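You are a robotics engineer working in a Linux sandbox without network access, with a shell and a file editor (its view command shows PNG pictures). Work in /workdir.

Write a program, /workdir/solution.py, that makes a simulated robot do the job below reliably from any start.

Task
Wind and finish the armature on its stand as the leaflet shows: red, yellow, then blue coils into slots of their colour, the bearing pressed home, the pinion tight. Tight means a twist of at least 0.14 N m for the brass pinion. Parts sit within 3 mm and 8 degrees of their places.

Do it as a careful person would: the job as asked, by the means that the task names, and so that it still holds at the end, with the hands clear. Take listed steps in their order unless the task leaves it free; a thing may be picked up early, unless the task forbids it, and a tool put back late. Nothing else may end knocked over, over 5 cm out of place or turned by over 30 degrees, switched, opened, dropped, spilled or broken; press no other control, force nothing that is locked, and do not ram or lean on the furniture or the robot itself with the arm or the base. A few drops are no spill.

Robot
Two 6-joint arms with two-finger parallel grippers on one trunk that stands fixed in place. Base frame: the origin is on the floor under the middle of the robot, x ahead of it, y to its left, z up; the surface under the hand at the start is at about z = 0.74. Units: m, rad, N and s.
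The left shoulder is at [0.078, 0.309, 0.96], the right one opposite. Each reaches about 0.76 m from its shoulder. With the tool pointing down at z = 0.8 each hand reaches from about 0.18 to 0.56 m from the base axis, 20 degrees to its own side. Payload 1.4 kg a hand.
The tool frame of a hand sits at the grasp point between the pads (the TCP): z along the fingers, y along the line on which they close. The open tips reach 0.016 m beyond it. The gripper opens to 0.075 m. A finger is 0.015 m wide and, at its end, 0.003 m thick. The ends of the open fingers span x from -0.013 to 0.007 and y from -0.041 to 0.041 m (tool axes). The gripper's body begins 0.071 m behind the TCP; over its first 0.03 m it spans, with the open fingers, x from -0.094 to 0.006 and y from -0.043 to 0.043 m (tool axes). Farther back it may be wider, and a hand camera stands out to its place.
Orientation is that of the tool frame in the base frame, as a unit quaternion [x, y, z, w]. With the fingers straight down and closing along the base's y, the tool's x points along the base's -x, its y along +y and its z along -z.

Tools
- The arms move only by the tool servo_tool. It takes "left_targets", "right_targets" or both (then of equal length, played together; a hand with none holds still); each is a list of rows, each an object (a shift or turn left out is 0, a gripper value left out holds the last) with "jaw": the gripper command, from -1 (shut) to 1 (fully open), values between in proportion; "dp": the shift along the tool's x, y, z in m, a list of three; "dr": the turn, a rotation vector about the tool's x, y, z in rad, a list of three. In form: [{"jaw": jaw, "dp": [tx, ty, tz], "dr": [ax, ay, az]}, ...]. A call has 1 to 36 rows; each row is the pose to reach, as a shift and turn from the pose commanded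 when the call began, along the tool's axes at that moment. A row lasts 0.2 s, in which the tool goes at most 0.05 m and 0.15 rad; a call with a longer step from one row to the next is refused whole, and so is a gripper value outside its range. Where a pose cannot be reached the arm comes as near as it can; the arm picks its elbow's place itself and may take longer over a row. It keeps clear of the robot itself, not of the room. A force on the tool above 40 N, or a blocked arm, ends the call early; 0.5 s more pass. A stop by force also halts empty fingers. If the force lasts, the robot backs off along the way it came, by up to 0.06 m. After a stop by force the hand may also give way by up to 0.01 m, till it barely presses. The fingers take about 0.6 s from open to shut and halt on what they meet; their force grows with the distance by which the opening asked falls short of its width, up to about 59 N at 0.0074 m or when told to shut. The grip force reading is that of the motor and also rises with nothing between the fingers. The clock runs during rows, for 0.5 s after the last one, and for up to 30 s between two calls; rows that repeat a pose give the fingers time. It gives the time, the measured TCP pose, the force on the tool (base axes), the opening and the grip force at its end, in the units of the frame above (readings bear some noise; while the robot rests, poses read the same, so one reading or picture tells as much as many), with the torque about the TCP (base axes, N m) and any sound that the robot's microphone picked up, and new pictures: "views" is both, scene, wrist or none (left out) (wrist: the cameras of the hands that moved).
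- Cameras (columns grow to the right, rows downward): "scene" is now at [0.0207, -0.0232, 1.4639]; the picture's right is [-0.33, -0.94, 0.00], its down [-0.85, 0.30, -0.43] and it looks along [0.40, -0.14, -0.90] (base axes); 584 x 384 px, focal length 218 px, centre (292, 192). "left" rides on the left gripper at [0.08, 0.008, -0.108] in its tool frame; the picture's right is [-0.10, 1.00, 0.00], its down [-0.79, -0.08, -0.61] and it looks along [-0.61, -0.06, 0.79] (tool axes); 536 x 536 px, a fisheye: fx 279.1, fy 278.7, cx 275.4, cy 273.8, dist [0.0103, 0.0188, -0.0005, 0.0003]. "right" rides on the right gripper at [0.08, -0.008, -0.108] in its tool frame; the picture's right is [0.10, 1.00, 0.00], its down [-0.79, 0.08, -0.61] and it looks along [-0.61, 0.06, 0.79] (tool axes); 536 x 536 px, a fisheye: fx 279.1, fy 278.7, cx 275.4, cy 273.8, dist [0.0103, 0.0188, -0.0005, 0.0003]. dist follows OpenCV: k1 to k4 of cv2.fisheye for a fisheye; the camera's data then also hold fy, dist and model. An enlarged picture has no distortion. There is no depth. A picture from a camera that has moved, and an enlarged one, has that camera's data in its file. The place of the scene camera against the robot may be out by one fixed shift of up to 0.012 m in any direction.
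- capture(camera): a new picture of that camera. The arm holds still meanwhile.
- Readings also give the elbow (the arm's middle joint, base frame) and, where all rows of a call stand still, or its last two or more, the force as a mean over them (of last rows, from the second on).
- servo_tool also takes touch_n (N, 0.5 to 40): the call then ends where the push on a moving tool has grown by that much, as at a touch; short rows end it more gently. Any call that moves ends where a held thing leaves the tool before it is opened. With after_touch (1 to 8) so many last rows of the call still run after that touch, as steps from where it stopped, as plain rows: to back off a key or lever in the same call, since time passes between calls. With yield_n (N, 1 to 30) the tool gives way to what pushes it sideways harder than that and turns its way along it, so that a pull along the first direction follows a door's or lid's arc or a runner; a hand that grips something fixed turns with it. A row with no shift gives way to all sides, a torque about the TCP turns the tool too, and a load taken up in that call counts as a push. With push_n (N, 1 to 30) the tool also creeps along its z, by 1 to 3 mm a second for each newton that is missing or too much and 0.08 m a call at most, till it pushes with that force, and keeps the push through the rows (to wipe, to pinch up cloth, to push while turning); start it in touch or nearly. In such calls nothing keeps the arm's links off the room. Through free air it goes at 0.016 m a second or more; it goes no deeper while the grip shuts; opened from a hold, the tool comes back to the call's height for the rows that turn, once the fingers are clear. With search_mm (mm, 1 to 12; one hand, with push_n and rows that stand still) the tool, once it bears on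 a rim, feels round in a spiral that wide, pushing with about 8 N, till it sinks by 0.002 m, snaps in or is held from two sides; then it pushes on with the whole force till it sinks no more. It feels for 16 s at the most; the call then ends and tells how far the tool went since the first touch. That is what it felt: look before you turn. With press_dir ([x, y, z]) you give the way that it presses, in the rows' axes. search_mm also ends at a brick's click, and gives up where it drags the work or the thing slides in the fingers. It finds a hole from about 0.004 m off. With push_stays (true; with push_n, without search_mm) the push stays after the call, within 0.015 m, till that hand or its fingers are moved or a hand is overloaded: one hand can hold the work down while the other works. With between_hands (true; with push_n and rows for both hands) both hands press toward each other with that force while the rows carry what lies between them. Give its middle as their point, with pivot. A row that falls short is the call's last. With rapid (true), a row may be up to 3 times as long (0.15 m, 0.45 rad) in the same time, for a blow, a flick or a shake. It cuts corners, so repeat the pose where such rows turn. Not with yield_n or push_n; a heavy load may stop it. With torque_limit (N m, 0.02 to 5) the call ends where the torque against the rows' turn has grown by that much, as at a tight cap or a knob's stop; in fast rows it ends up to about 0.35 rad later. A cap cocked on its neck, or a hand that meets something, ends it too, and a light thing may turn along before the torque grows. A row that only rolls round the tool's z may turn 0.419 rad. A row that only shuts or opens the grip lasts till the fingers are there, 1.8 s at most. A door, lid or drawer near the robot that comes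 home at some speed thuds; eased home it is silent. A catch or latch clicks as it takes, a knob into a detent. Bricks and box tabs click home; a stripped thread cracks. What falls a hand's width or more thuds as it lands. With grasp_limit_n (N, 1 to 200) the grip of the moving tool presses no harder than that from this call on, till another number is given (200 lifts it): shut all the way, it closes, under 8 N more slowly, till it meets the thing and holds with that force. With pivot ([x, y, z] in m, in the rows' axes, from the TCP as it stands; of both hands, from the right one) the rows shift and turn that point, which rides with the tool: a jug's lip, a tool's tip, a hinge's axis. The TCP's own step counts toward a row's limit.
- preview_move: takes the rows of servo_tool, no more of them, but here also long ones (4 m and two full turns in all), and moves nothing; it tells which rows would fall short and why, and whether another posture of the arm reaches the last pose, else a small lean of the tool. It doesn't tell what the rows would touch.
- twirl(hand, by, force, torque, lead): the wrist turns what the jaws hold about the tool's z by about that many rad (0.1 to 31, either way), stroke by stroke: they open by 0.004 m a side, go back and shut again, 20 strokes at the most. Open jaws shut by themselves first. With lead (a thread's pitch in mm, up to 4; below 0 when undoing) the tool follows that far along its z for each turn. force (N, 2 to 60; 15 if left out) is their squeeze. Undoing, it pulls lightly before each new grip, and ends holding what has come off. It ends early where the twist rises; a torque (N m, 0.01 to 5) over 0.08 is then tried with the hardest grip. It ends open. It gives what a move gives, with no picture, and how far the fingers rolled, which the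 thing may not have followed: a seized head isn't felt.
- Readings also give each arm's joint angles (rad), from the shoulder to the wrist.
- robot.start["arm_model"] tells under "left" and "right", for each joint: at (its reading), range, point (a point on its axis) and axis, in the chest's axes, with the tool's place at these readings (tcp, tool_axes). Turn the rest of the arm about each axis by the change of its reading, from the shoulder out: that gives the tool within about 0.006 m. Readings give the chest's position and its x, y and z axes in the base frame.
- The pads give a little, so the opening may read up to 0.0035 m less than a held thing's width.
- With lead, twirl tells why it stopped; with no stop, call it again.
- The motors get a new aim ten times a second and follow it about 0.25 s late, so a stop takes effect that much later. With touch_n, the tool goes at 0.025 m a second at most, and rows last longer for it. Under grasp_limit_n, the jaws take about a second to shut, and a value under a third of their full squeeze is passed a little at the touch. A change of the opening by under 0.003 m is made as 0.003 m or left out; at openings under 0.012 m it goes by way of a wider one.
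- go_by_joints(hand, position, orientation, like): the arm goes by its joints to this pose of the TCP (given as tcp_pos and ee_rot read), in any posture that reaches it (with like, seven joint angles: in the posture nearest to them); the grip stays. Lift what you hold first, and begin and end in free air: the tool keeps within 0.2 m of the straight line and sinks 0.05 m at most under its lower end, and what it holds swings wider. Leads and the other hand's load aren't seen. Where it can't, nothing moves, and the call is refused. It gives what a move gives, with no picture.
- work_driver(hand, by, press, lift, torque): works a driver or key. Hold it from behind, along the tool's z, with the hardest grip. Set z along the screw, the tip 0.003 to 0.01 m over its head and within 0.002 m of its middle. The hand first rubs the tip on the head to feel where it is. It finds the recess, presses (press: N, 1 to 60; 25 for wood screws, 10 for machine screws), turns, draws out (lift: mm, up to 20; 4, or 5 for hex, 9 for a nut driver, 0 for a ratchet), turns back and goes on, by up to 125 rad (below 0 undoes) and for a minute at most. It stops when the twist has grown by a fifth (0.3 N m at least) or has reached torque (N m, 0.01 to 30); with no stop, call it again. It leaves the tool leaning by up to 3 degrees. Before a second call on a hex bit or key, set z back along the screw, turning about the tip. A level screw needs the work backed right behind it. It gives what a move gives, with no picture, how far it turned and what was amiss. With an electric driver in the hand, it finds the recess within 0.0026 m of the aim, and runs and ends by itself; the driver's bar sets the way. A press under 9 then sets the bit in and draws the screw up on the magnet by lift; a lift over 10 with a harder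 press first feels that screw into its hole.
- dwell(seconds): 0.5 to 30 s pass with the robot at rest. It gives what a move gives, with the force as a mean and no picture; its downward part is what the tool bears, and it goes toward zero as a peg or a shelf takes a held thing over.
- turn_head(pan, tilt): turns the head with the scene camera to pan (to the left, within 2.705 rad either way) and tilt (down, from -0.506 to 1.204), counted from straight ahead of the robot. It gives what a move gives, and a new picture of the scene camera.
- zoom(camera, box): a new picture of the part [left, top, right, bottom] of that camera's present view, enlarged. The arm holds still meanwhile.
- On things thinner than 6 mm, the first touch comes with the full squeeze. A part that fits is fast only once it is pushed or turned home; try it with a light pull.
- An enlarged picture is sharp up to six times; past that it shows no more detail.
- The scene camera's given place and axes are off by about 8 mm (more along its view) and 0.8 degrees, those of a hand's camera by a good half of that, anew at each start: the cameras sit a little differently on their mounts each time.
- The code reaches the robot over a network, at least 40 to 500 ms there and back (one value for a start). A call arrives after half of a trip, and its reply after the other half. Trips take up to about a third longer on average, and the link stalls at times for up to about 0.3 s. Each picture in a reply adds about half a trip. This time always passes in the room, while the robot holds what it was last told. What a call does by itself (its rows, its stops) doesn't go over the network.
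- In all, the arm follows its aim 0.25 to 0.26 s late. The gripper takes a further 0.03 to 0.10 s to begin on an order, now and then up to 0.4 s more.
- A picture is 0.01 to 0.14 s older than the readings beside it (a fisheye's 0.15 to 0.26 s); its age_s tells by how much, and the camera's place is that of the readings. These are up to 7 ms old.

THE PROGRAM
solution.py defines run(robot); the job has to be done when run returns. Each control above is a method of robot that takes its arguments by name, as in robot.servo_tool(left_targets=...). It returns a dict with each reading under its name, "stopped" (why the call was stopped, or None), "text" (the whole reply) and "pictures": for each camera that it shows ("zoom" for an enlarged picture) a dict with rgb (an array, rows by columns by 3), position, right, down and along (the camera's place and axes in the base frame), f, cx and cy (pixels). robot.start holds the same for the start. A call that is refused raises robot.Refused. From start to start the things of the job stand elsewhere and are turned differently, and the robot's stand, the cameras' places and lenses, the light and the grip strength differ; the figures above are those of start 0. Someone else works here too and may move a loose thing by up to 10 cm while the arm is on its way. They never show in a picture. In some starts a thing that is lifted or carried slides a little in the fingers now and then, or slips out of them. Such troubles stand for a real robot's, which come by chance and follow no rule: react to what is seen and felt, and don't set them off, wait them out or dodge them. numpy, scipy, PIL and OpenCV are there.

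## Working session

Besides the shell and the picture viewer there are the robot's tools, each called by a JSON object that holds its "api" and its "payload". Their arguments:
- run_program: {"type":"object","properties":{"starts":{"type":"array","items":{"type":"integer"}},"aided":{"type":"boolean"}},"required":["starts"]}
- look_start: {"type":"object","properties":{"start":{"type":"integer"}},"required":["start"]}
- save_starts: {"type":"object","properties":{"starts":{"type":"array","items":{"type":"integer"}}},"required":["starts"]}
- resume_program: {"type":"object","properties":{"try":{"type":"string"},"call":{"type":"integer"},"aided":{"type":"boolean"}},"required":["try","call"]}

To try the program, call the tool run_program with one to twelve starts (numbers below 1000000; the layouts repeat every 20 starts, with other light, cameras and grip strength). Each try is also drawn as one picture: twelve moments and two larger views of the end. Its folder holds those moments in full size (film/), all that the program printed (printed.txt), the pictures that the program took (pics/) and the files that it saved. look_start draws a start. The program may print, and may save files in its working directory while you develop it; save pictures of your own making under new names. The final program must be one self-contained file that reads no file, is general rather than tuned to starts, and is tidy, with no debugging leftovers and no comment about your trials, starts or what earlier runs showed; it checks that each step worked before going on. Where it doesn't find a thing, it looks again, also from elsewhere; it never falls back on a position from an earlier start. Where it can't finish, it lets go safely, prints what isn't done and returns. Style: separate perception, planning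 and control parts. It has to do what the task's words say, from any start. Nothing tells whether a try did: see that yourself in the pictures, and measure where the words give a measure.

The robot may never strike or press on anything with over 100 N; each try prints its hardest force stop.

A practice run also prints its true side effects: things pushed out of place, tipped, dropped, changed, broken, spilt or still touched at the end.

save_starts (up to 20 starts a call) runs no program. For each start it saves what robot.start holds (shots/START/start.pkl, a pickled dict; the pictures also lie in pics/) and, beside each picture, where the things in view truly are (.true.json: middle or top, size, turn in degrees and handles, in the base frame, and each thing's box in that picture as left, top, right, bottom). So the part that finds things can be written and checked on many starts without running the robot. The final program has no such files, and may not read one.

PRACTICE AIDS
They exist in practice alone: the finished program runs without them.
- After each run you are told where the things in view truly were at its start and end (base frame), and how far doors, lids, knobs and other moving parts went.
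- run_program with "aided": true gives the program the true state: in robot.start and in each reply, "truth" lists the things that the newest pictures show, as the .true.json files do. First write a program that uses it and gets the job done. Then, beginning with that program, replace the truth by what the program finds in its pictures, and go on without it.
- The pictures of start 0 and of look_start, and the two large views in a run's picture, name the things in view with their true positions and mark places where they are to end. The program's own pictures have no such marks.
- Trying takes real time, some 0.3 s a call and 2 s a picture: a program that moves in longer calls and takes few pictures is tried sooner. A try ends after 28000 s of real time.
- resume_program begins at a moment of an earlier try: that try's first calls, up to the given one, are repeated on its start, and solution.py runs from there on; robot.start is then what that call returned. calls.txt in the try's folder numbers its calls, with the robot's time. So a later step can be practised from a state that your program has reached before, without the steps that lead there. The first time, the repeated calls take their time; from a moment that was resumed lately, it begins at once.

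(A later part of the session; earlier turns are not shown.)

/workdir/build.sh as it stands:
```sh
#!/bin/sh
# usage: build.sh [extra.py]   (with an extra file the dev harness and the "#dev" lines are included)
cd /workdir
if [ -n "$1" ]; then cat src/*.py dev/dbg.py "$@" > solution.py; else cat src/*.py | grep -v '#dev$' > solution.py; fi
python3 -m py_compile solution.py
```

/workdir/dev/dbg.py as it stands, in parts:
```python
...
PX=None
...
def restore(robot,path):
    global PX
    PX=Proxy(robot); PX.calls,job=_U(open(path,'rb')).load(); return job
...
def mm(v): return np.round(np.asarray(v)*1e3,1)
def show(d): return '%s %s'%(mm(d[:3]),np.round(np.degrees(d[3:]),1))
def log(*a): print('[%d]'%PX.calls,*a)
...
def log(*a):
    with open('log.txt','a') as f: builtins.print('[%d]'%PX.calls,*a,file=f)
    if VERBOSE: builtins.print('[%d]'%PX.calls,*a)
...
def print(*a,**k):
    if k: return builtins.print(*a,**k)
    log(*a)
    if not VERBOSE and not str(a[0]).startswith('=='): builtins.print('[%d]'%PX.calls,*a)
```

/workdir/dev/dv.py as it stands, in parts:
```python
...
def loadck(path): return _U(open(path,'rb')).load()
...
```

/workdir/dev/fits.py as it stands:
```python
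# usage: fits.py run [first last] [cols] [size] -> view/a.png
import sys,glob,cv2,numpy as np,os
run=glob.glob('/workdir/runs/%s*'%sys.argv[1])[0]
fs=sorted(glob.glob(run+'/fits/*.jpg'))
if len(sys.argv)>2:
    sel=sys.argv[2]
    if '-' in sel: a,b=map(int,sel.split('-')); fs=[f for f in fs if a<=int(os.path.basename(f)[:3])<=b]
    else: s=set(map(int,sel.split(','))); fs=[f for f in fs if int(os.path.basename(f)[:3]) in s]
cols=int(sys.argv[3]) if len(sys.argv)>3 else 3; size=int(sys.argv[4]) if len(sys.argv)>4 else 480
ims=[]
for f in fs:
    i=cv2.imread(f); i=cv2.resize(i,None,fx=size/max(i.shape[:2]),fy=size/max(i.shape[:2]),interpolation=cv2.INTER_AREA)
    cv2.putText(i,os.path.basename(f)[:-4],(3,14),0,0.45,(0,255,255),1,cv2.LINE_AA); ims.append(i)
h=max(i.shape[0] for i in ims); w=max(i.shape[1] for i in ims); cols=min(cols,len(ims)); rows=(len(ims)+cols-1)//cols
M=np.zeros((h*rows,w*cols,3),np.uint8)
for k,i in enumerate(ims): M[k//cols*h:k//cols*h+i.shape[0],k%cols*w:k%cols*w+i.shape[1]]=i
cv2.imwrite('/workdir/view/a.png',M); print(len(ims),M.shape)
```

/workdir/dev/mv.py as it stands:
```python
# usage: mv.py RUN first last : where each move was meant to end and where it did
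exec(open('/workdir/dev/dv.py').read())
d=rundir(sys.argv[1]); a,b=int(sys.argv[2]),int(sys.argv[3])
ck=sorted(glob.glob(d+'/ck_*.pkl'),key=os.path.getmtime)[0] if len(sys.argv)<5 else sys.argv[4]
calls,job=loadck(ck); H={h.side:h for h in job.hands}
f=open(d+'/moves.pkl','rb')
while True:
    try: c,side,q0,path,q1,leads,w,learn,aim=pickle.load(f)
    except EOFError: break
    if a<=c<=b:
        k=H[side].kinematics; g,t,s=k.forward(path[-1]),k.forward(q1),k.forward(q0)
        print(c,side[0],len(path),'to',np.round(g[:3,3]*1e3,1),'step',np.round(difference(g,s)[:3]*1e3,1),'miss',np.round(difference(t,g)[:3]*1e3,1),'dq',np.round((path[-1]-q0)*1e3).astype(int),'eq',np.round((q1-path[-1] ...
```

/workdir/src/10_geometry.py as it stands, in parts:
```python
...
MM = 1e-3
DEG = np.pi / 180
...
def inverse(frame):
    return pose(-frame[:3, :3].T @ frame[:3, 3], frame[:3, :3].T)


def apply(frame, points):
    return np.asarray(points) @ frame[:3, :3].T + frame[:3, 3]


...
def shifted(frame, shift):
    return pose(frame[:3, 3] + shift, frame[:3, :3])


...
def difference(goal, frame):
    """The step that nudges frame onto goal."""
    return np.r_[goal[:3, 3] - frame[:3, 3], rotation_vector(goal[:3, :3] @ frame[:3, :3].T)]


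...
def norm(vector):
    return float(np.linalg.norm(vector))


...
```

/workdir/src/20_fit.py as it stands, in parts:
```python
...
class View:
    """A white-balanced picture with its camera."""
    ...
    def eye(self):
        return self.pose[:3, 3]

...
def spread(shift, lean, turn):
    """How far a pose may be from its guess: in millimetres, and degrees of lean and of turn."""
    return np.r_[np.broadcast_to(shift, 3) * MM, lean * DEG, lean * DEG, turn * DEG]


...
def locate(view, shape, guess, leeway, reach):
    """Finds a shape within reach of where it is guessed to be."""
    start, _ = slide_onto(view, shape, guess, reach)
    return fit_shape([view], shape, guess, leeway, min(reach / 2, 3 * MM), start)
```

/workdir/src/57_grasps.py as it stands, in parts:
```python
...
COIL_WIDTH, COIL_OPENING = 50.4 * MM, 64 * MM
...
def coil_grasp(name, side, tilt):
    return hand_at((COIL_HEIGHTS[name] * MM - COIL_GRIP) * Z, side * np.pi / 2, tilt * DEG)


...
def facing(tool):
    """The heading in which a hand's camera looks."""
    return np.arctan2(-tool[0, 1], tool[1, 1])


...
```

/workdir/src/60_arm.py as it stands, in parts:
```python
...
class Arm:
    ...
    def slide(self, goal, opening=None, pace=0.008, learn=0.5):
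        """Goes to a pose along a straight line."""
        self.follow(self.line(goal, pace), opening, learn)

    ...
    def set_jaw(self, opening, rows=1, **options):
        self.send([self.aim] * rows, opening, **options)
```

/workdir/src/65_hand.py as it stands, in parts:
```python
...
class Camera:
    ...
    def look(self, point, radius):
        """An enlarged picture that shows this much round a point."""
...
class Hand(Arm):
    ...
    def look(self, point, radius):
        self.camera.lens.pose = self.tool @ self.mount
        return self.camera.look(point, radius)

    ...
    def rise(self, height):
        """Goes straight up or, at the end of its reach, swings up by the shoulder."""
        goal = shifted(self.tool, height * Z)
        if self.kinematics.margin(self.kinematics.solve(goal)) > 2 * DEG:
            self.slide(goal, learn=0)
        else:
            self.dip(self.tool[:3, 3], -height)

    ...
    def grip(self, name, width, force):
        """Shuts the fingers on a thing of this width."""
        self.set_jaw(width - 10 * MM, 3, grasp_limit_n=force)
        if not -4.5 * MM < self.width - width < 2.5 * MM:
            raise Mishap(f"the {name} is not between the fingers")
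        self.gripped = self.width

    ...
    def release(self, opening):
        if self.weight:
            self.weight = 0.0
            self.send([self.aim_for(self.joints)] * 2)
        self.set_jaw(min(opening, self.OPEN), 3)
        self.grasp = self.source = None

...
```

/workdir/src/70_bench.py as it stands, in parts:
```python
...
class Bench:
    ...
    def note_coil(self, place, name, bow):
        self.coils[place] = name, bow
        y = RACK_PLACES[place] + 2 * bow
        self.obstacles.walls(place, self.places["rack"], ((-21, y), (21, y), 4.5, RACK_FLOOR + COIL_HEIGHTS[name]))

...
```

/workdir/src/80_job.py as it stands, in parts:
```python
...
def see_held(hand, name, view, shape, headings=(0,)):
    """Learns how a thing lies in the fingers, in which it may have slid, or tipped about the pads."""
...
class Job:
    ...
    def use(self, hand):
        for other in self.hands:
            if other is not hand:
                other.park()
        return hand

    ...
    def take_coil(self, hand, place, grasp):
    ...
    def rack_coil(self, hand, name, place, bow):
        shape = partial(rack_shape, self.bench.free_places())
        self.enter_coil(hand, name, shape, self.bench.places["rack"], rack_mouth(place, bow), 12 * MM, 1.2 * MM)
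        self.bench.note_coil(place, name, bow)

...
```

{"api": "resume_program", "payload": {"try": "046_start36", "call": 102}}

```text
start 36: the program ran to its end; ended at 238 s after 25 calls; force stops 0; side effects: wind yellow1 is still touched; picture: runs/047_start36/film.png
truly, at the start (base frame, m): unwound core middle [0.53, -0.26, 0.828], turned -70.0 degrees; red sleeved coil middle [0.495, 0.038, 0.768], turned 0.0 degrees; red sleeved coil middle [0.495, 0.08, 0.768], turned 0.0 degrees; yellow sleeved coil middle [0.495, 0.122, 0.772], turned 0.0 degrees; yellow sleeved coil middle [0.495, 0.164, 0.772], turned 0.0 degrees; blue sleeved coil middle [0.495, 0.206, 0.776], turned 0.0 degrees; blue sleeved coil middle [0.495, 0.248, 0.776], turned 0.0 degrees; binding band middle [0.466, -0.391, 0.746], turned -114.0 degrees; shaft collar middle [0.304, -0.099, 0.744], turned -90.0 degrees; cooling fan middle [0.453, -0.28, 0.745], turned -94.0 degrees; ball bearing middle [0.378, -0.274, 0.744], turned -100.0 degrees; brass pinion middle [0.388, -0.401, 0.749], turned -57.0 degrees
truly, at the end (base frame, m): unwound core middle [0.455, -0.1, 0.832], turned -90.0 degrees; red sleeved coil middle [0.446, -0.101, 0.834], turned 90.0 degrees; red sleeved coil middle [0.463, -0.1, 0.834], turned -90.0 degrees; yellow sleeved coil middle [0.46, -0.092, 0.897], turned -31.0 degrees; yellow sleeved coil middle [0.495, 0.164, 0.772], turned 0.0 degrees; blue sleeved coil middle [0.495, 0.206, 0.776], turned 0.0 degrees; blue sleeved coil middle [0.495, 0.248, 0.776], turned 0.0 degrees; binding band middle [0.466, -0.391, 0.746], turned -114.0 degrees; shaft collar middle [0.304, -0.099, 0.744], turned -90.0 degrees; cooling fan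 middle [0.453, -0.28, 0.745], turned -94.0 degrees; ball bearing middle [0.378, -0.274, 0.744], turned -100.0 degrees; brass pinion middle [0.388, -0.401, 0.749], turned -57.0 degrees; leaflet middle [0.766, -0.109, 0.873], turned -79.0 degrees
[109]   at coil [ 0.1 -0.4 -1.4] [ 0.   0.2 -0. ] dq [ 0.6 -5.  -1.8 -3.4  3.9  7.5] F [-1.4 -0.8 -0.2] w 64.2
[111]   in hand 0.61 [-0.2 -1.2 -1.4] [-1.   0.3 -0.1]
[111] gripped [-0.2 -1.2 -1.5] [-1.   0.3 -0. ] w 50.4 f 19.0 [488.  126.2 749.2]
[113]   in hand 0.75 [ 0.1  0.3 -0. ] [ 0.2 -0.   1.9]
[113] lifted [-0.1 -1.  -1.5] [-0.7  0.2  1.9] w 50.4 f 20.0 [487.2 125.9 776.8]
[115]   in hand 0.89 [-0.1  0.2 -0. ] [ 0.2  0.1 -0.5]
[115] leg [-0.2 -0.8 -1.5] [-0.6  0.3  1.4] w 50.4 f 20.0 [488.7 127.3 838.2]
[117]   in hand 0.83 [-0.2  0.1 -0.1] [-0.5  0.5 -0.8]
[117] leg [-0.3 -0.8 -1.6] [-1.3  0.4  0.6] w 50.4 f 20.1 [454.1 -88.1 880.3]
[119]   in hand 0.81 [ 0.  0. -0.] [-0.1  0.  -0.2]
[119] leg [-0.3 -0.8 -1.6] [-1.4  0.4  0.4] w 50.4 f 19.4 [453.2 -87.4 882. ]
[121]   in hand 0.80 [ 0. -0. -0.] [-0. -0.  0.]
[121] wait [-0.3 -0.8 -1.6] [-1.4  0.4  0.4] w 50.4 f 19.4 [453.2 -87.4 882. ]
[123]   in hand 0.80 [-0.  0.  0.] [ 0.1 -0.  -0.1]
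[123] wait [-0.3 -0.8 -1.6] [-1.3  0.4  0.4] w 50.4 f 19.4 [453.2 -87.4 882. ]
[125]   in hand 0.80 [ 0. -0. -0.] [-0. -0.  0.]
[125] wait [-0.3 -0.8 -1.6] [-1.3  0.4  0.4] w 50.4 f 19.4 [453.2 -87.4 882. ]
[127]   in hand 0.79 [0.2 0.2 0.1] [ 0.7 -0.5  0.6]
[127] down [-0.3 -0.5 -1.5] [-0.4  0.3  1. ] w 50.4 f 19.6 [451.3 -86.9 870.2]
```

```bash
cd /workdir && cat > dev/e34.py <<'E'
def run(robot):
    job=restore(robot,'/workdir/runs/046_start36/ck_red.pkl')
    for h in job.hands: h.set_jaw(None)
    name='yellow'; hand=job.use(job.right); grip=hand.grip
    for rep_ in range(3):
      for ahead,down,force in ((0,0,20),(4,3,20),(0,0,40),(4,3,40)):
        grasp=shifted(coil_grasp(name,1,44),np.array([0,ahead,-down])*MM)
        hand.grip=lambda n,w,f: grip(n,w,force)
        job.take_coil(hand,2,grasp); F=hand.force.copy(); miss=difference(hand.tool,shifted(hand.source,0.03*Z))
        view=hand.look(apply(hand.held,0.025*Z),0.045); see_held(hand,'coil',view,partial(coil_shape,name,0.0))
        print((ahead,down,force),show(difference(grasp@inverse(hand.grasp),np.eye(4))),'w %.1f'%(hand.width*1e3),'lift miss',mm(miss[:3]),F)
        job.rack_coil(hand,name,2,1); hand.rise(0.03)
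E
./build.sh dev/e34.py
```

```text
(no output)
```

{"api": "resume_program", "payload": {"try": "046_start36", "call": 102}}

```text
start 36: the program crashed; ended at 234 s after 51 calls; force stops 0; side effects: wind yellow1 is still touched; picture: runs/048_start36/film.png
truly, at the start (base frame, m): unwound core middle [0.53, -0.26, 0.828], turned -70.0 degrees; red sleeved coil middle [0.495, 0.038, 0.768], turned 0.0 degrees; red sleeved coil middle [0.495, 0.08, 0.768], turned 0.0 degrees; yellow sleeved coil middle [0.495, 0.122, 0.772], turned 0.0 degrees; yellow sleeved coil middle [0.495, 0.164, 0.772], turned 0.0 degrees; blue sleeved coil middle [0.495, 0.206, 0.776], turned 0.0 degrees; blue sleeved coil middle [0.495, 0.248, 0.776], turned 0.0 degrees; binding band middle [0.466, -0.391, 0.746], turned -114.0 degrees; shaft collar middle [0.304, -0.099, 0.744], turned -90.0 degrees; cooling fan middle [0.453, -0.28, 0.745], turned -94.0 degrees; ball bearing middle [0.378, -0.274, 0.744], turned -100.0 degrees; brass pinion middle [0.388, -0.401, 0.749], turned -57.0 degrees
truly, at the end (base frame, m): unwound core middle [0.455, -0.1, 0.832], turned -90.0 degrees; red sleeved coil middle [0.446, -0.101, 0.834], turned 90.0 degrees; red sleeved coil middle [0.463, -0.1, 0.834], turned -90.0 degrees; yellow sleeved coil middle [0.494, 0.12, 0.797], turned 2.0 degrees; yellow sleeved coil middle [0.495, 0.164, 0.772], turned 0.0 degrees; blue sleeved coil middle [0.495, 0.206, 0.776], turned 0.0 degrees; blue sleeved coil middle [0.495, 0.248, 0.776], turned 0.0 degrees; binding band middle [0.466, -0.391, 0.746], turned -114.0 degrees; shaft collar middle [0.304, -0.099, 0.744], turned -90.0 degrees; brass pinion middle [0.388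, -0.401, 0.749], turned -57.0 degrees; leaflet middle [0.766, -0.109, 0.873], turned -79.0 degrees
[112] (0, 0, 20) [ 0.2  0.5 -0.6] [-0.6 -0.2  1.8] w 50.4 lift miss [-0.3 -0.1 -2. ] [ 7.6  3.  -0.1]
Traceback (most recent call last):
  File "solution.py", line 2122, in run
    job.rack_coil(hand,name,2,1); hand.rise(0.03)
    ~~~~~~~~~~~~~^^^^^^^^^^^^^^^
  File "solution.py", line 1810, in rack_coil
    self.enter_coil(hand, name, shape, self.bench.places["rack"], rack_mouth(place, bow), 12 * MM, 1.2 * MM)
    ~~~~~~~~~~~~~~~^^^^^^^^^^^^^^^^^^^^^^^^^^^^^^^^^^^^^^^^^^^^^^^^^^^^^^^^^^^^^^^^^^^^^^^^^^^^^^^^^^^^^^^^^
  File "solution.py", line 1790, in enter_coil
    hand.insert(f"{name} coil", sight, ORIGIN, depth, tolerance)
    ~~~~~~~~~~~^^^^^^^^^^^^^^^^^^^^^^^^^^^^^^^^^^^^^^^^^^^^^^^^^
  File "solution.py", line 1445, in insert
    raise Mishap(f"the {name} does not go in")
<run_path>.Mishap: the yellow coil does not go in
```

```bash
cd /workdir && grep "coil in mouth\|in hand" runs/048_start36/log.txt | cut -c1-100 | head -50; python3 dev/mv.py 048_start36 110 153 runs/046_start36/ck_red.pkl | cut -c1-190 | head -20; python3 dev/fits.py 048_start36 114-125 3 360
```

```text
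[112]   in hand 0.72 [ 0.2  0.5 -0.6] [-0.6 -0.1  1.8]
[114]   in hand 0.86 [-0.2  0.1  0.1] [ 0.4  0.2 -0.7]
[114]   coil in mouth [ 1.3 -4.8 34.2] [-0.  -0.5 -0.5]
[116]   in hand 0.76 [ 0.  -0.2  0. ] [-0.5 -0.   0.1]
[116]   coil in mouth [ 0.7  0.5 18.5] [-0.4 -0.3  0.1]
[118]   in hand 0.75 [-0.1 -1.  -0.3] [-1.9 -0.1 -2. ]
[118]   coil in mouth [-1.2 -1.5  6. ] [-1.9 -0.  -2. ]
[120]   in hand 0.73 [-0.  -0.3  0. ] [-0.5  0.   0.3]
[120]   coil in mouth [1.7 0.8 7.2] [-0.2 -0.2  0.2]
[122]   in hand 0.73 [0.1 1.3 0.3] [ 2.6 -0.   2. ]
[122]   coil in mouth [-0.3  0.8  6.5] [2.  0.2 2.2]
[124]   in hand 0.76 [-0.1 -1.2 -0.1] [-2.6 -0.1 -1.6]
[124]   coil in mouth [-0.1 -1.2  6.5] [-2.6 -0.1 -1.4]
[126]   in hand 0.73 [-0.1  0.  -0.1] [ 0.7  0.1 -1.6]
[126]   coil in mouth [-1.9 -0.6  3.5] [ 0.4  0.2 -1.3]
[130]   in hand 0.69 [ 0.  -0.2 -0. ] [ 0.  -0.  -0.5]
[130]   coil in mouth [0.9 0.2 4.1] [ 0.6 -1.1 -0.8]
[132]   in hand 0.73 [ 0.2 -1.5  0.2] [-2.7 -0.2  1.5]
[132]   coil in mouth [ 2.8  0.9 -0.2] [-1.5 -0.6  1.6]
[134]   in hand 0.78 [-0.1  0.8 -0.1] [ 1.4  0.  -0.7]
[134]   coil in mouth [ 2.3  1.3 14.5] [ 0.  -0.7  0.9]
[136]   in hand 0.77 [-0.   0.1 -0. ] [ 0.2  0.  -0.3]
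[136]   coil in mouth [-0.9 -1.3  2.6] [-0.2  0.2 -0.5]
[138]   in hand 0.74 [ 0.  -0.1 -0. ] [ 0.1 -0.  -0.4]
[138]   coil in mouth [-0.2  0.8  6.3] [ 0.4 -0.  -0.3]
[140]   in hand 0.75 [ 0.1 -0.8  0.1] [-1.6 -0.1  0.8]
[140]   coil in mouth [ 1.8  1.  -0.3] [-1.1 -0.8  0.9]
[142]   in hand 0.80 [-0.1  0.5 -0.1] [ 1.1  0.1 -0.5]
[142]   coil in mouth [1.9 1.6 9.9] [ 0.  -0.8  0.4]
[144]   in hand 0.74 [-0.   0.1 -0. ] [ 0.4  0.  -0.1]
[144]   coil in mouth [ 0.  -0.1  6.3] [ 0.3  0.  -0.2]
[146]   in hand 0.77 [ 0.1 -0.6  0.1] [-1.6 -0.1  1.5]
[146]   coil in mouth [ 1.3 -2.  -3.5] [-1.7 -0.3  1. ]
[148]   in hand 0.80 [-0.1  0.4 -0.1] [ 0.9 -0.  -1.3]
[148]   coil in mouth [ 0.5 -2.2  9.5] [-0.7 -0.2 -0.3]
[150]   in hand 0.79 [-0.   0.2 -0. ] [ 0.6  0.  -0.1]
[150]   coil in mouth [-0.4  0.   8.9] [ 0.4 -0.1 -0.1]
[152]   in hand 0.79 [ 0.  -1.7  0.1] [-2.4  0.   0.7]
[152]   coil in mouth [ 0.6 -1.7 -3.4] [-2.2 -0.1  0.5]
111 r 6 to [488.1 117.7 825.5] step [-0. -0. 30.] miss [-0.3 -0.1 -2. ] dq [  0 -36 -52  87   0   0] eq [ 0  3  3 -3  0  0] q3 0.87
113 r 3 to [489.4 110.1 844.1] step [ 1.6 -7.5 20.6] miss [-0.6  0.4  0.7] dq [-20 -80  90 -46 -29  15] eq [  1 -11  21 -19  -2  -1] q3 0.98
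115 r 3 to [487.8 115.7 830.7] step [ -1.    5.2 -14.1] miss [ 0.4  0.6 -1.6] dq [  6  39 -18 -15  -6   1] eq [  1   1   6 -11   1  -1] q3 0.97
117 r 3 to [487.7 115.8 816.6] step [ -0.6  -0.5 -12.5] miss [-0.5 -1.3  0. ] dq [ -2  10  34 -47  -7   5] eq [-2 -5 10 -4 -1  1] q3 1.02
119 r 3 to [488.8 114.6 816.2] step [ 1.6  0.  -0.3] miss [0.8 1.5 1.3] dq [-12   9  -3  -7 -47 -32] eq [ 1  0 -2 -5  0  1] q3 1.01
121 r 3 to [488.4 115.2 816.9] step [-1.1 -0.8 -0.6] miss [-0.9  0.  -0.3] dq [0 0 0 7 0 0] eq [1 0 1 2 0 0] q3 1.01
123 r 4 to [487.2 116.2 816.4] step [-0.3  0.9 -0.1] miss [ 0.2 -0.3  0.6] dq [14 -3 -6  8 53 34] eq [-1  1 -5  6 -1 -3] q3 1.00
125 r 4 to [487.9 115.  816. ] step [ 0.4 -0.8 -1. ] miss [-1.1 -0.2 -1.8] dq [-15  -9  43 -51 -53 -16] eq [ 2  3 -3  7  3 -5] q3 1.04
127 r 3 to [488.2 114.8 814.2] step [ 1.4  0.  -0. ] miss [-0.6 -0.2 -0.4] dq [  0   0   0   0   0 -32] eq [0 0 2 0 0 5] q3 1.04
128 r 3 to [488.2 115.1 814.2] step [0.7 0.5 0.4] miss [0.6 0.6 0.5] dq [ 0  0  0 -4  0  0] eq [ 0  0  0 -4  0  0] q3 1.04
129 r 3 to [488.1 115.2 814.2] step [-0.7 -0.5 -0.4] miss [0.6 0.3 0.3] dq [0 0 0 4 0 0] eq [ 0  1 -1 -2  0  0] q3 1.04
131 r 3 to [488.9 115.8 798.5] step [  0.2   0.3 -16. ] miss [ 1.6  1.3 10.4] dq [ -2  55 -50  26 -12 -15] eq [ -4 -18   4  -4 -15   2] q3 0.99
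133 r 3 to [490.6 117.1 822.9] step [-0. -0. 14.] miss [ 0.2 -0.9  1.4] dq [  0 -19 -20  39   0   0] eq [-1 -8 10 -5  0  0] q3 0.98
135 r 3 to [488.7 115.1 815.9] step [-2.  -1.  -8.5] miss [-1.1 -0.7 -2.8] dq [  0  -1  37 -40   3  22] eq [ 1  2  3  1  4 -1] q3 1.03
137 r 1 to [488.5 115.6 816.5] step [0.9 1.2 3.4] miss [-0.2  0.2 -0.2] dq [  0   3 -19  16  -5  -8] eq [-1 -1  4 -5 -4  1] q3 1.01
139 r 4 to [488.5 115.3 798. ] step [  0.2  -0.5 -18.3] miss [ 0.9  1.5 10.8] dq [  0  33   6 -30   2  -8] eq [  1 -20   1   5  -2   0] q3 1.02
141 r 3 to [489.4 116.8 822.8] step [-0. -0. 14.] miss [ 0.7 -0.1 -2.8] dq [  0 -20 -19  39   0   0] eq [ -1   4   5 -11   0   0] q3 1.00
143 r 1 to [488.6 115.3 816.1] step [-1.5 -1.5 -3.9] miss [ 0.4 -0.5  0.3] dq [-2  1 12 -9 -4 10] eq [-1 -1  0  1  2  0] q3 1.02
145 r 4 to [489.  115.2 798.2] step [ -0.    0.4 -18.3] miss [ 0.6 -1.2  7.6] dq [  1  33   9 -36   2  -5] eq [ -1 -19   6   8   6   5] q3 1.03
147 r 3 to [489.6 114.  819.8] step [-0. -0. 14.] miss [-0.6 -0.7 -0.2] dq [  0 -20 -18  39   0   0] eq [ 0 -5 10 -5  0  0] q3 1.02
12 (1440, 1080, 3)
```

View /workdir/view/a.png

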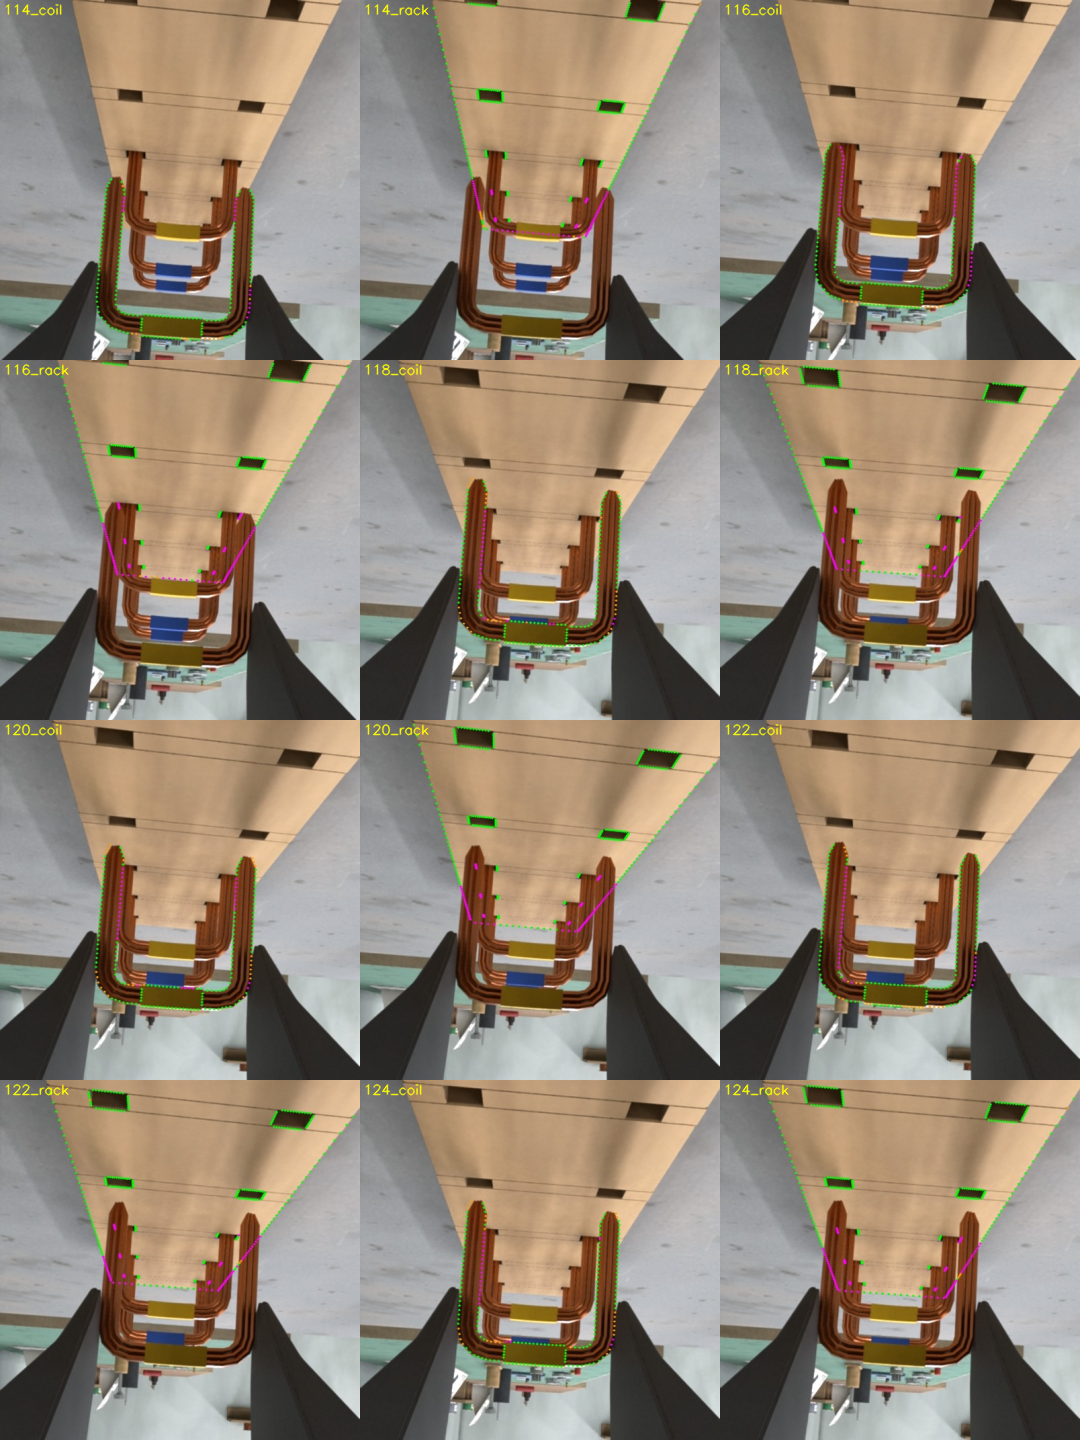

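```bash
cd /workdir && cat > dev/e34.py <<'E'
def run(robot):
    job=restore(robot,'/workdir/runs/046_start36/ck_red.pkl')
    for h in job.hands: h.set_jaw(None)
    name='yellow'; hand=job.use(job.right); grip=hand.grip
    def truth():
        hand.robot.capture(camera='right')
        t=min((t for t in PX.last_truth if 'yellow' in t['name']),key=lambda t:t['middle'][1]); return t
    for rep_ in range(3):
      for ahead,down,force in ((0,0,20),(4,3,20),(0,0,40),(4,3,40)):
        grasp=shifted(coil_grasp(name,1,44),np.array([0,ahead,-down])*MM)
        def g(n,w,f):
            global T0
            T0=truth(); grip(n,w,force); T0=(T0,truth(),facing(hand.tool)/DEG)
        hand.grip=g
        job.take_coil(hand,2,grasp); F=hand.force.copy(); miss=difference(hand.tool,shifted(hand.source,0.03*Z))
        view=hand.look(apply(hand.held,0.025*Z),0.045); see_held(hand,'coil',view,partial(coil_shape,name,0.0)); t=truth()
        if not rep_ and not ahead and force==20: print(t)
        key=[k for k in t if 'turn' in k][0]
        print((ahead,down,force),show(difference(grasp@inverse(hand.grasp),np.eye(4))),'true',T0[0][key],T0[1][key],t[key],'hand %.1f %.1f'%(T0[2],facing(hand.tool)/DEG),'miss',mm(miss[:3]))
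        hand.slide(shifted(hand.source,0.017*Z)); hand.slide(shifted(hand.source,0.003*Z),learn=0); hand.release(COIL_OPENING); job.bench.note_coil(2,name,1); hand.rise(0.03)
E
./build.sh dev/e34.py
```

```text
(no output)
```

{"api": "resume_program", "payload": {"try": "046_start36", "call": 102, "aided": true}}

```text
start 36: the program crashed; ended at 185 s after 8 calls; force stops 0; side effects: none; picture: runs/049_start36/film.png
truly, at the start (base frame, m): unwound core middle [0.53, -0.26, 0.828], turned -70.0 degrees; red sleeved coil middle [0.495, 0.038, 0.768], turned 0.0 degrees; red sleeved coil middle [0.495, 0.08, 0.768], turned 0.0 degrees; yellow sleeved coil middle [0.495, 0.122, 0.772], turned 0.0 degrees; yellow sleeved coil middle [0.495, 0.164, 0.772], turned 0.0 degrees; blue sleeved coil middle [0.495, 0.206, 0.776], turned 0.0 degrees; blue sleeved coil middle [0.495, 0.248, 0.776], turned 0.0 degrees; binding band middle [0.466, -0.391, 0.746], turned -114.0 degrees; shaft collar middle [0.304, -0.099, 0.744], turned -90.0 degrees; cooling fan middle [0.453, -0.28, 0.745], turned -94.0 degrees; ball bearing middle [0.378, -0.274, 0.744], turned -100.0 degrees; brass pinion middle [0.388, -0.401, 0.749], turned -57.0 degrees
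truly, at the end (base frame, m): unwound core middle [0.455, -0.1, 0.832], turned -90.0 degrees; yellow sleeved coil middle [0.495, 0.122, 0.772], turned 0.0 degrees; yellow sleeved coil middle [0.495, 0.164, 0.772], turned 0.0 degrees; blue sleeved coil middle [0.495, 0.206, 0.776], turned 0.0 degrees; blue sleeved coil middle [0.495, 0.248, 0.776], turned 0.0 degrees; binding band middle [0.466, -0.391, 0.746], turned -114.0 degrees; shaft collar middle [0.304, -0.099, 0.744], turned -90.0 degrees; brass pinion middle [0.388, -0.401, 0.749], turned -57.0 degrees; leaflet middle [0.766, -0.109, 0.873], turned -79.0 degrees
Traceback (most recent call last):
  File "solution.py", line 2125, in run
    job.take_coil(hand,2,grasp); F=hand.force.copy(); miss=difference(hand.tool,shifted(hand.source,0.03*Z))
    ~~~~~~~~~~~~~^^^^^^^^^^^^^^
  File "solution.py", line 1775, in take_coil
    hand.grip("coil", COIL_WIDTH, 20)
    ~~~~~~~~~^^^^^^^^^^^^^^^^^^^^^^^^
  File "solution.py", line 2123, in g
    T0=truth(); grip(n,w,force); T0=(T0,truth(),facing(hand.tool)/DEG)
  File "solution.py", line 2117, in truth
    t=min((t for t in PX.last_truth if 'yellow' in t['name']),key=lambda t:t['middle'][1]); return t
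  File "solution.py", line 2117, in <lambda>
    t=min((t for t in PX.last_truth if 'yellow' in t['name']),key=lambda t:t['middle'][1]); return t
                                                                           ~^^^^^^^^^^
KeyError: 'middle'
```

```bash
cd /workdir && python3 -c "
import json,glob
f=glob.glob('shots/*/*scene*.true.json')+glob.glob('shots/*/pics/*scene*.true.json'); d=json.load(open(f[0])); print(str(d)[:700])"
```

```text
{'time_s': 0.0, 'things': [{'name': 'unwound core', 'centre': [0.53, -0.26, 0.828], 'size': [0.06, 0.06, 0.161], 'yaw': -70.0, 'tilt': 0, 'foot_top_z': [0.748, 0.909], 'box': [334, 166, 347, 180]}, {'name': 'red sleeved coil', 'centre': [0.495, 0.038, 0.768], 'size': [0.051, 0.009, 0.045], 'yaw': 0.0, 'tilt': 2, 'foot_top_z': [0.746, 0.791]}, {'name': 'red sleeved coil', 'centre': [0.495, 0.08, 0.768], 'size': [0.051, 0.009, 0.045], 'yaw': 0.0, 'tilt': 2, 'foot_top_z': [0.746, 0.791], 'box': [246, 189, 251, 205]}, {'name': 'yellow sleeved coil', 'centre': [0.495, 0.122, 0.772], 'size': [0.051, 0.009, 0.053], 'yaw': 0.0, 'tilt': 2, 'foot_top_z': [0.746, 0.799]}, {'name': 'yellow sleeved coil'
```

```bash
cd /workdir && sed -i "s/t\['middle'\]/t['centre']/; s/key=\[k for k in t if 'turn' in k\]\[0\]/key='yaw'/; s/if not rep_ and not ahead and force==20: print(t)/pass/; s/t\[key\],'hand/t[key],'tilt',t['tilt'],'hand/" dev/e34.py && ./build.sh dev/e34.py
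```

```text
(no output)
```

{"api": "resume_program", "payload": {"try": "046_start36", "call": 102, "aided": true}}

```text
start 36: the program crashed; ended at 281 s after 79 calls; force stops 0; side effects: none; picture: runs/050_start36/film.png
truly, at the start (base frame, m): unwound core middle [0.53, -0.26, 0.828], turned -70.0 degrees; red sleeved coil middle [0.495, 0.038, 0.768], turned 0.0 degrees; red sleeved coil middle [0.495, 0.08, 0.768], turned 0.0 degrees; yellow sleeved coil middle [0.495, 0.122, 0.772], turned 0.0 degrees; yellow sleeved coil middle [0.495, 0.164, 0.772], turned 0.0 degrees; blue sleeved coil middle [0.495, 0.206, 0.776], turned 0.0 degrees; blue sleeved coil middle [0.495, 0.248, 0.776], turned 0.0 degrees; binding band middle [0.466, -0.391, 0.746], turned -114.0 degrees; shaft collar middle [0.304, -0.099, 0.744], turned -90.0 degrees; cooling fan middle [0.453, -0.28, 0.745], turned -94.0 degrees; ball bearing middle [0.378, -0.274, 0.744], turned -100.0 degrees; brass pinion middle [0.388, -0.401, 0.749], turned -57.0 degrees
truly, at the end (base frame, m): unwound core middle [0.455, -0.1, 0.832], turned -90.0 degrees; red sleeved coil middle [0.446, -0.101, 0.834], turned 90.0 degrees; yellow sleeved coil middle [0.501, 0.092, 0.766], turned -8.0 degrees; yellow sleeved coil middle [0.495, 0.164, 0.772], turned 0.0 degrees; blue sleeved coil middle [0.495, 0.206, 0.776], turned 0.0 degrees; blue sleeved coil middle [0.495, 0.248, 0.776], turned 0.0 degrees; binding band middle [0.466, -0.391, 0.746], turned -114.0 degrees; shaft collar middle [0.304, -0.099, 0.744], turned -90.0 degrees; brass pinion middle [0.388, -0.401, 0.749], turned -57.0 degrees; leaflet middle [0.766, -0.109, 0.873], turned -79.0 degrees
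[115] (0, 0, 20) [ 0.1 -0.8 -2.3] [-0.8  0.   2.1] true 0.0 0.0 0.0 tilt 3 hand 88.5 88.4 miss [-1.  -1.2 -3.4]
[130] (4, 3, 20) [0.2 0.7 2.2] [ 0.  -0.3  1.8] true 0.0 0.0 0.0 tilt 5 hand 88.7 88.7 miss [ 0.3 -0.2 -1.7]
[145] (0, 0, 40) [ 0.1 -2.  -1.9] [-3.5 -0.2 -1.1] true 0.0 0.0 0.0 tilt 5 hand 89.0 88.9 miss [-0.6 -1.5 -3.7]
[160] (4, 3, 40) [0.3 0.2 2.1] [-2.6 -0.5  1. ] true 0.0 0.0 0.0 tilt 5 hand 88.6 88.6 miss [-1.3 -0.3 -2.6]
[175] (0, 0, 20) [ 0.3 -0.3  1.1] [-2.7 -0.6 -1.7] true 0.0 0.0 0.0 tilt 5 hand 89.2 89.2 miss [-1.4 -0.5 -3.5]
Traceback (most recent call last):
  File "solution.py", line 2125, in run
    job.take_coil(hand,2,grasp); F=hand.force.copy(); miss=difference(hand.tool,shifted(hand.source,0.03*Z))
    ~~~~~~~~~~~~~^^^^^^^^^^^^^^
  File "solution.py", line 1772, in take_coil
    hand.slide(shifted(coil @ grasp, height * Z))
    ~~~~~~~~~~^^^^^^^^^^^^^^^^^^^^^^^^^^^^^^^^^^^
  File "solution.py", line 1265, in slide
    self.follow(self.line(goal, pace), opening, learn)
                ~~~~~~~~~^^^^^^^^^^^^
  File "solution.py", line 1257, in line
    swing = np.abs(self.joints_for(goal) - joints)[:4].max()
                   ~~~~~~~~~~~~~~~^^^^^^
  File "solution.py", line 1241, in joints_for
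    raise Unfinished(f"the {self.side} arm cannot reach {goal[:3, 3].round(3)}")
<run_path>.Unfinished: the right arm cannot reach [0.49 0.16 0.81]
```

```bash
cd /workdir && cat > dev/t.py <<'E'
exec(open('/workdir/dev/dv.py').read())
import re
out=[]
for d in sorted(glob.glob('/workdir/runs/04[568]_*')):
    run=d.split('/')[-1]+'/'; cur=None
    for l in open(d+'/log.txt'):
        m=re.search(r'--- (red|yellow|blue) .* (left|right) (\d+) ',l)
        if m: cur=int(m[3]); first=True
        elif '---' in l: cur=None
        m=re.search(r'^\[(\d+)\].*in hand',l)
        if m and cur:
            c=int(m[1]); 
            try: shape,guess,leeway,reach,fp=loadck(d+'/fits/%03d_coil.pkl'%c)[2:]
            except Exception as e: continue
            w,p,f,cc,png=pickle.load(open(d+'/views/%03d.pkl'%c,'rb'))
            v=View(dict(rgb=cv2.imdecode(png,1),position=p[:3,3],right=p[:3,0],down=p[:3,1],along=p[:3,2],f=f[0],fy=f[1],cx=cc[0]+0.5,cy=cc[1]+0.5),w)
            if first:
                a=locate(v,shape,guess,leeway,reach); lw=spread(3,4,0.1); b=locate(v,shape,guess,lw,reach); lw=spread(3,4,0.1); lw[3]=0.1*DEG; t=locate(v,shape,guess,lw,reach)
                o=lambda x:np.degrees(difference(inverse(guess)@x.pose,np.eye(4))[3:])
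                out.append((cur,a.share,b.share,t.share,*o(a),o(b)[0],a.doubt[5]/DEG,norm((a.pose-b.pose)[:2,3])/MM,norm((b.pose-t.pose)[:2,3])/MM))
            first=False
out=np.array(out); np.set_printoptions(precision=2)
for lo,hi in ((0,20),(21,33),(34,38),(39,50)):
    o=out[(out[:,0]>=lo)&(out[:,0]<=hi)]; print(lo,hi,len(o),'share',o[:,1:4].mean(0),'worst loss',(o[:,1]-o[:,2]).max().round(2),(o[:,1]-o[:,3]).max().round(2),'rms',np.sqrt((o[:,4:]**2).mean(0)))
print(out[np.abs(out[:,6])>1.5]); print(out[np.abs(out[:,7])>2])
E
python3 dev/t.py
```

```text
0 20 20 share [0.92 0.92 0.91] worst loss 0.01 0.08 rms [0.92 0.28 0.17 0.93 0.17 0.02 0.39]
21 33 34 share [0.92 0.91 0.9 ] worst loss 0.16 0.15 rms [0.79 0.43 0.81 0.85 0.3  0.23 0.39]
34 38 36 share [0.93 0.93 0.92] worst loss 0.08 0.08 rms [0.8  0.25 0.52 0.81 0.41 0.16 0.28]
39 50 22 share [0.86 0.86 0.84] worst loss 0.07 0.13 rms [1.91 0.41 1.85 2.02 0.79 0.27 0.71]
[[36.    0.96  0.87  0.88 -0.7  -0.36 -2.    0.32  0.29  0.6   0.11]
 [44.    0.88  0.81  0.76 -3.18 -0.18  4.09 -4.19  1.06  0.87  1.4 ]
 [44.    0.86  0.85  0.73  5.45  1.22  1.55  5.22  0.6   0.29  1.74]
 [44.    0.82  0.78  0.73 -1.86  0.22  4.99 -2.13  1.08  0.46  0.8 ]
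 [32.    0.94  0.78  0.79 -0.91  0.02 -4.44 -1.71  0.38  1.19  0.85]
 [44.    0.82  0.79  0.74 -1.88  0.19  4.86 -2.84  0.98  0.59  1.1 ]
 [48.    0.83  0.83  0.83 -2.1  -0.04  1.55 -2.19  1.2   0.18  0.82]]
[[44.    0.88  0.81  0.76 -3.18 -0.18  4.09 -4.19  1.06  0.87  1.4 ]
 [32.    0.9   0.91  0.78 -1.96  0.51 -0.14 -2.01  0.23  0.02  1.22]
 [44.    0.93  0.91  0.88  3.59  0.6   0.84  3.24  0.75  0.25  1.18]
 [44.    0.86  0.85  0.73  5.45  1.22  1.55  5.22  0.6   0.29  1.74]
 [12.    0.94  0.93  0.85 -2.84  0.26 -0.06 -2.84  0.19  0.01  1.2 ]
 [44.    0.82  0.78  0.73 -1.86  0.22  4.99 -2.13  1.08  0.46  0.8 ]
 [36.    0.94  0.94  0.94 -2.35 -0.36  0.05 -2.36  0.64  0.01  0.73]
 [44.    0.88  0.89  0.88 -1.95 -0.35  0.18 -2.02  0.89  0.04  0.76]
 [44.    0.82  0.79  0.74 -1.88  0.19  4.86 -2.84  0.98  0.59  1.1 ]
 [48.    0.83  0.83  0.83 -2.1  -0.04  1.55 -2.19  1.2   0.18  0.82]]
```

```bash
cd /workdir; ls; ls src dev; wc -l src/*; cat build.sh
```

```text
__pycache__
build.sh
dev
mont.py
pics
runs
shots
solution.py
src
start0
view
dev:
an10.py
an20.py
an3.py
an7.py
an8.py
an9.py
base0.py
cal.py
cal1.py
cal2.py
cal3.py
cal4.py
cal5.py
cal6.py
cal7.py
cal8.py
corefr.pkl
dbg.py
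dv.py
e1.py
e10.py
e11.py
e12.py
e13.py
e14.py
e15.py
e16.py
e17.py
e18.py
e19.py
e2.py
e20.py
e21.py
e22.py
e23.py
e24.py
e25.py
e26.py
e27.py
e3.py
e30.py
e31.py
e32.py
e33.py
e34.py
e4.py
e5.py
e6.py
e7.py
e8.py
e9.py
enum1.py
enum2.py
fits.py
full.py
kin0.py
moves.py
mv.py
nop.py
rackfr.pkl
rescale.py
rest.py
src_031
src_040
src_044
standfr.pkl
sumlog.py
t.py
t_find.py
t_plan.py
t_plan2.py
t_plan3.py

src:
00_head.py
10_geometry.py
20_fit.py
30_shapes.py
40_find.py
50_kinematics.py
55_plan.py
57_grasps.py
60_arm.py
65_hand.py
70_bench.py
80_job.py
   14 src/00_head.py
   91 src/10_geometry.py
  300 src/20_fit.py
  228 src/30_shapes.py
  130 src/40_find.py
   71 src/50_kinematics.py
  101 src/55_plan.py
  190 src/57_grasps.py
  216 src/60_arm.py
  140 src/65_hand.py
   89 src/70_bench.py
  464 src/80_job.py
 2034 total
#!/bin/sh
# usage: build.sh [extra.py]   (with an extra file the dev harness and the "#dev" lines are included)
cd /workdir
if [ -n "$1" ]; then cat src/*.py dev/dbg.py "$@" > solution.py; else cat src/*.py | grep -v '#dev$' > solution.py; fi
python3 -m py_compile solution.py
```

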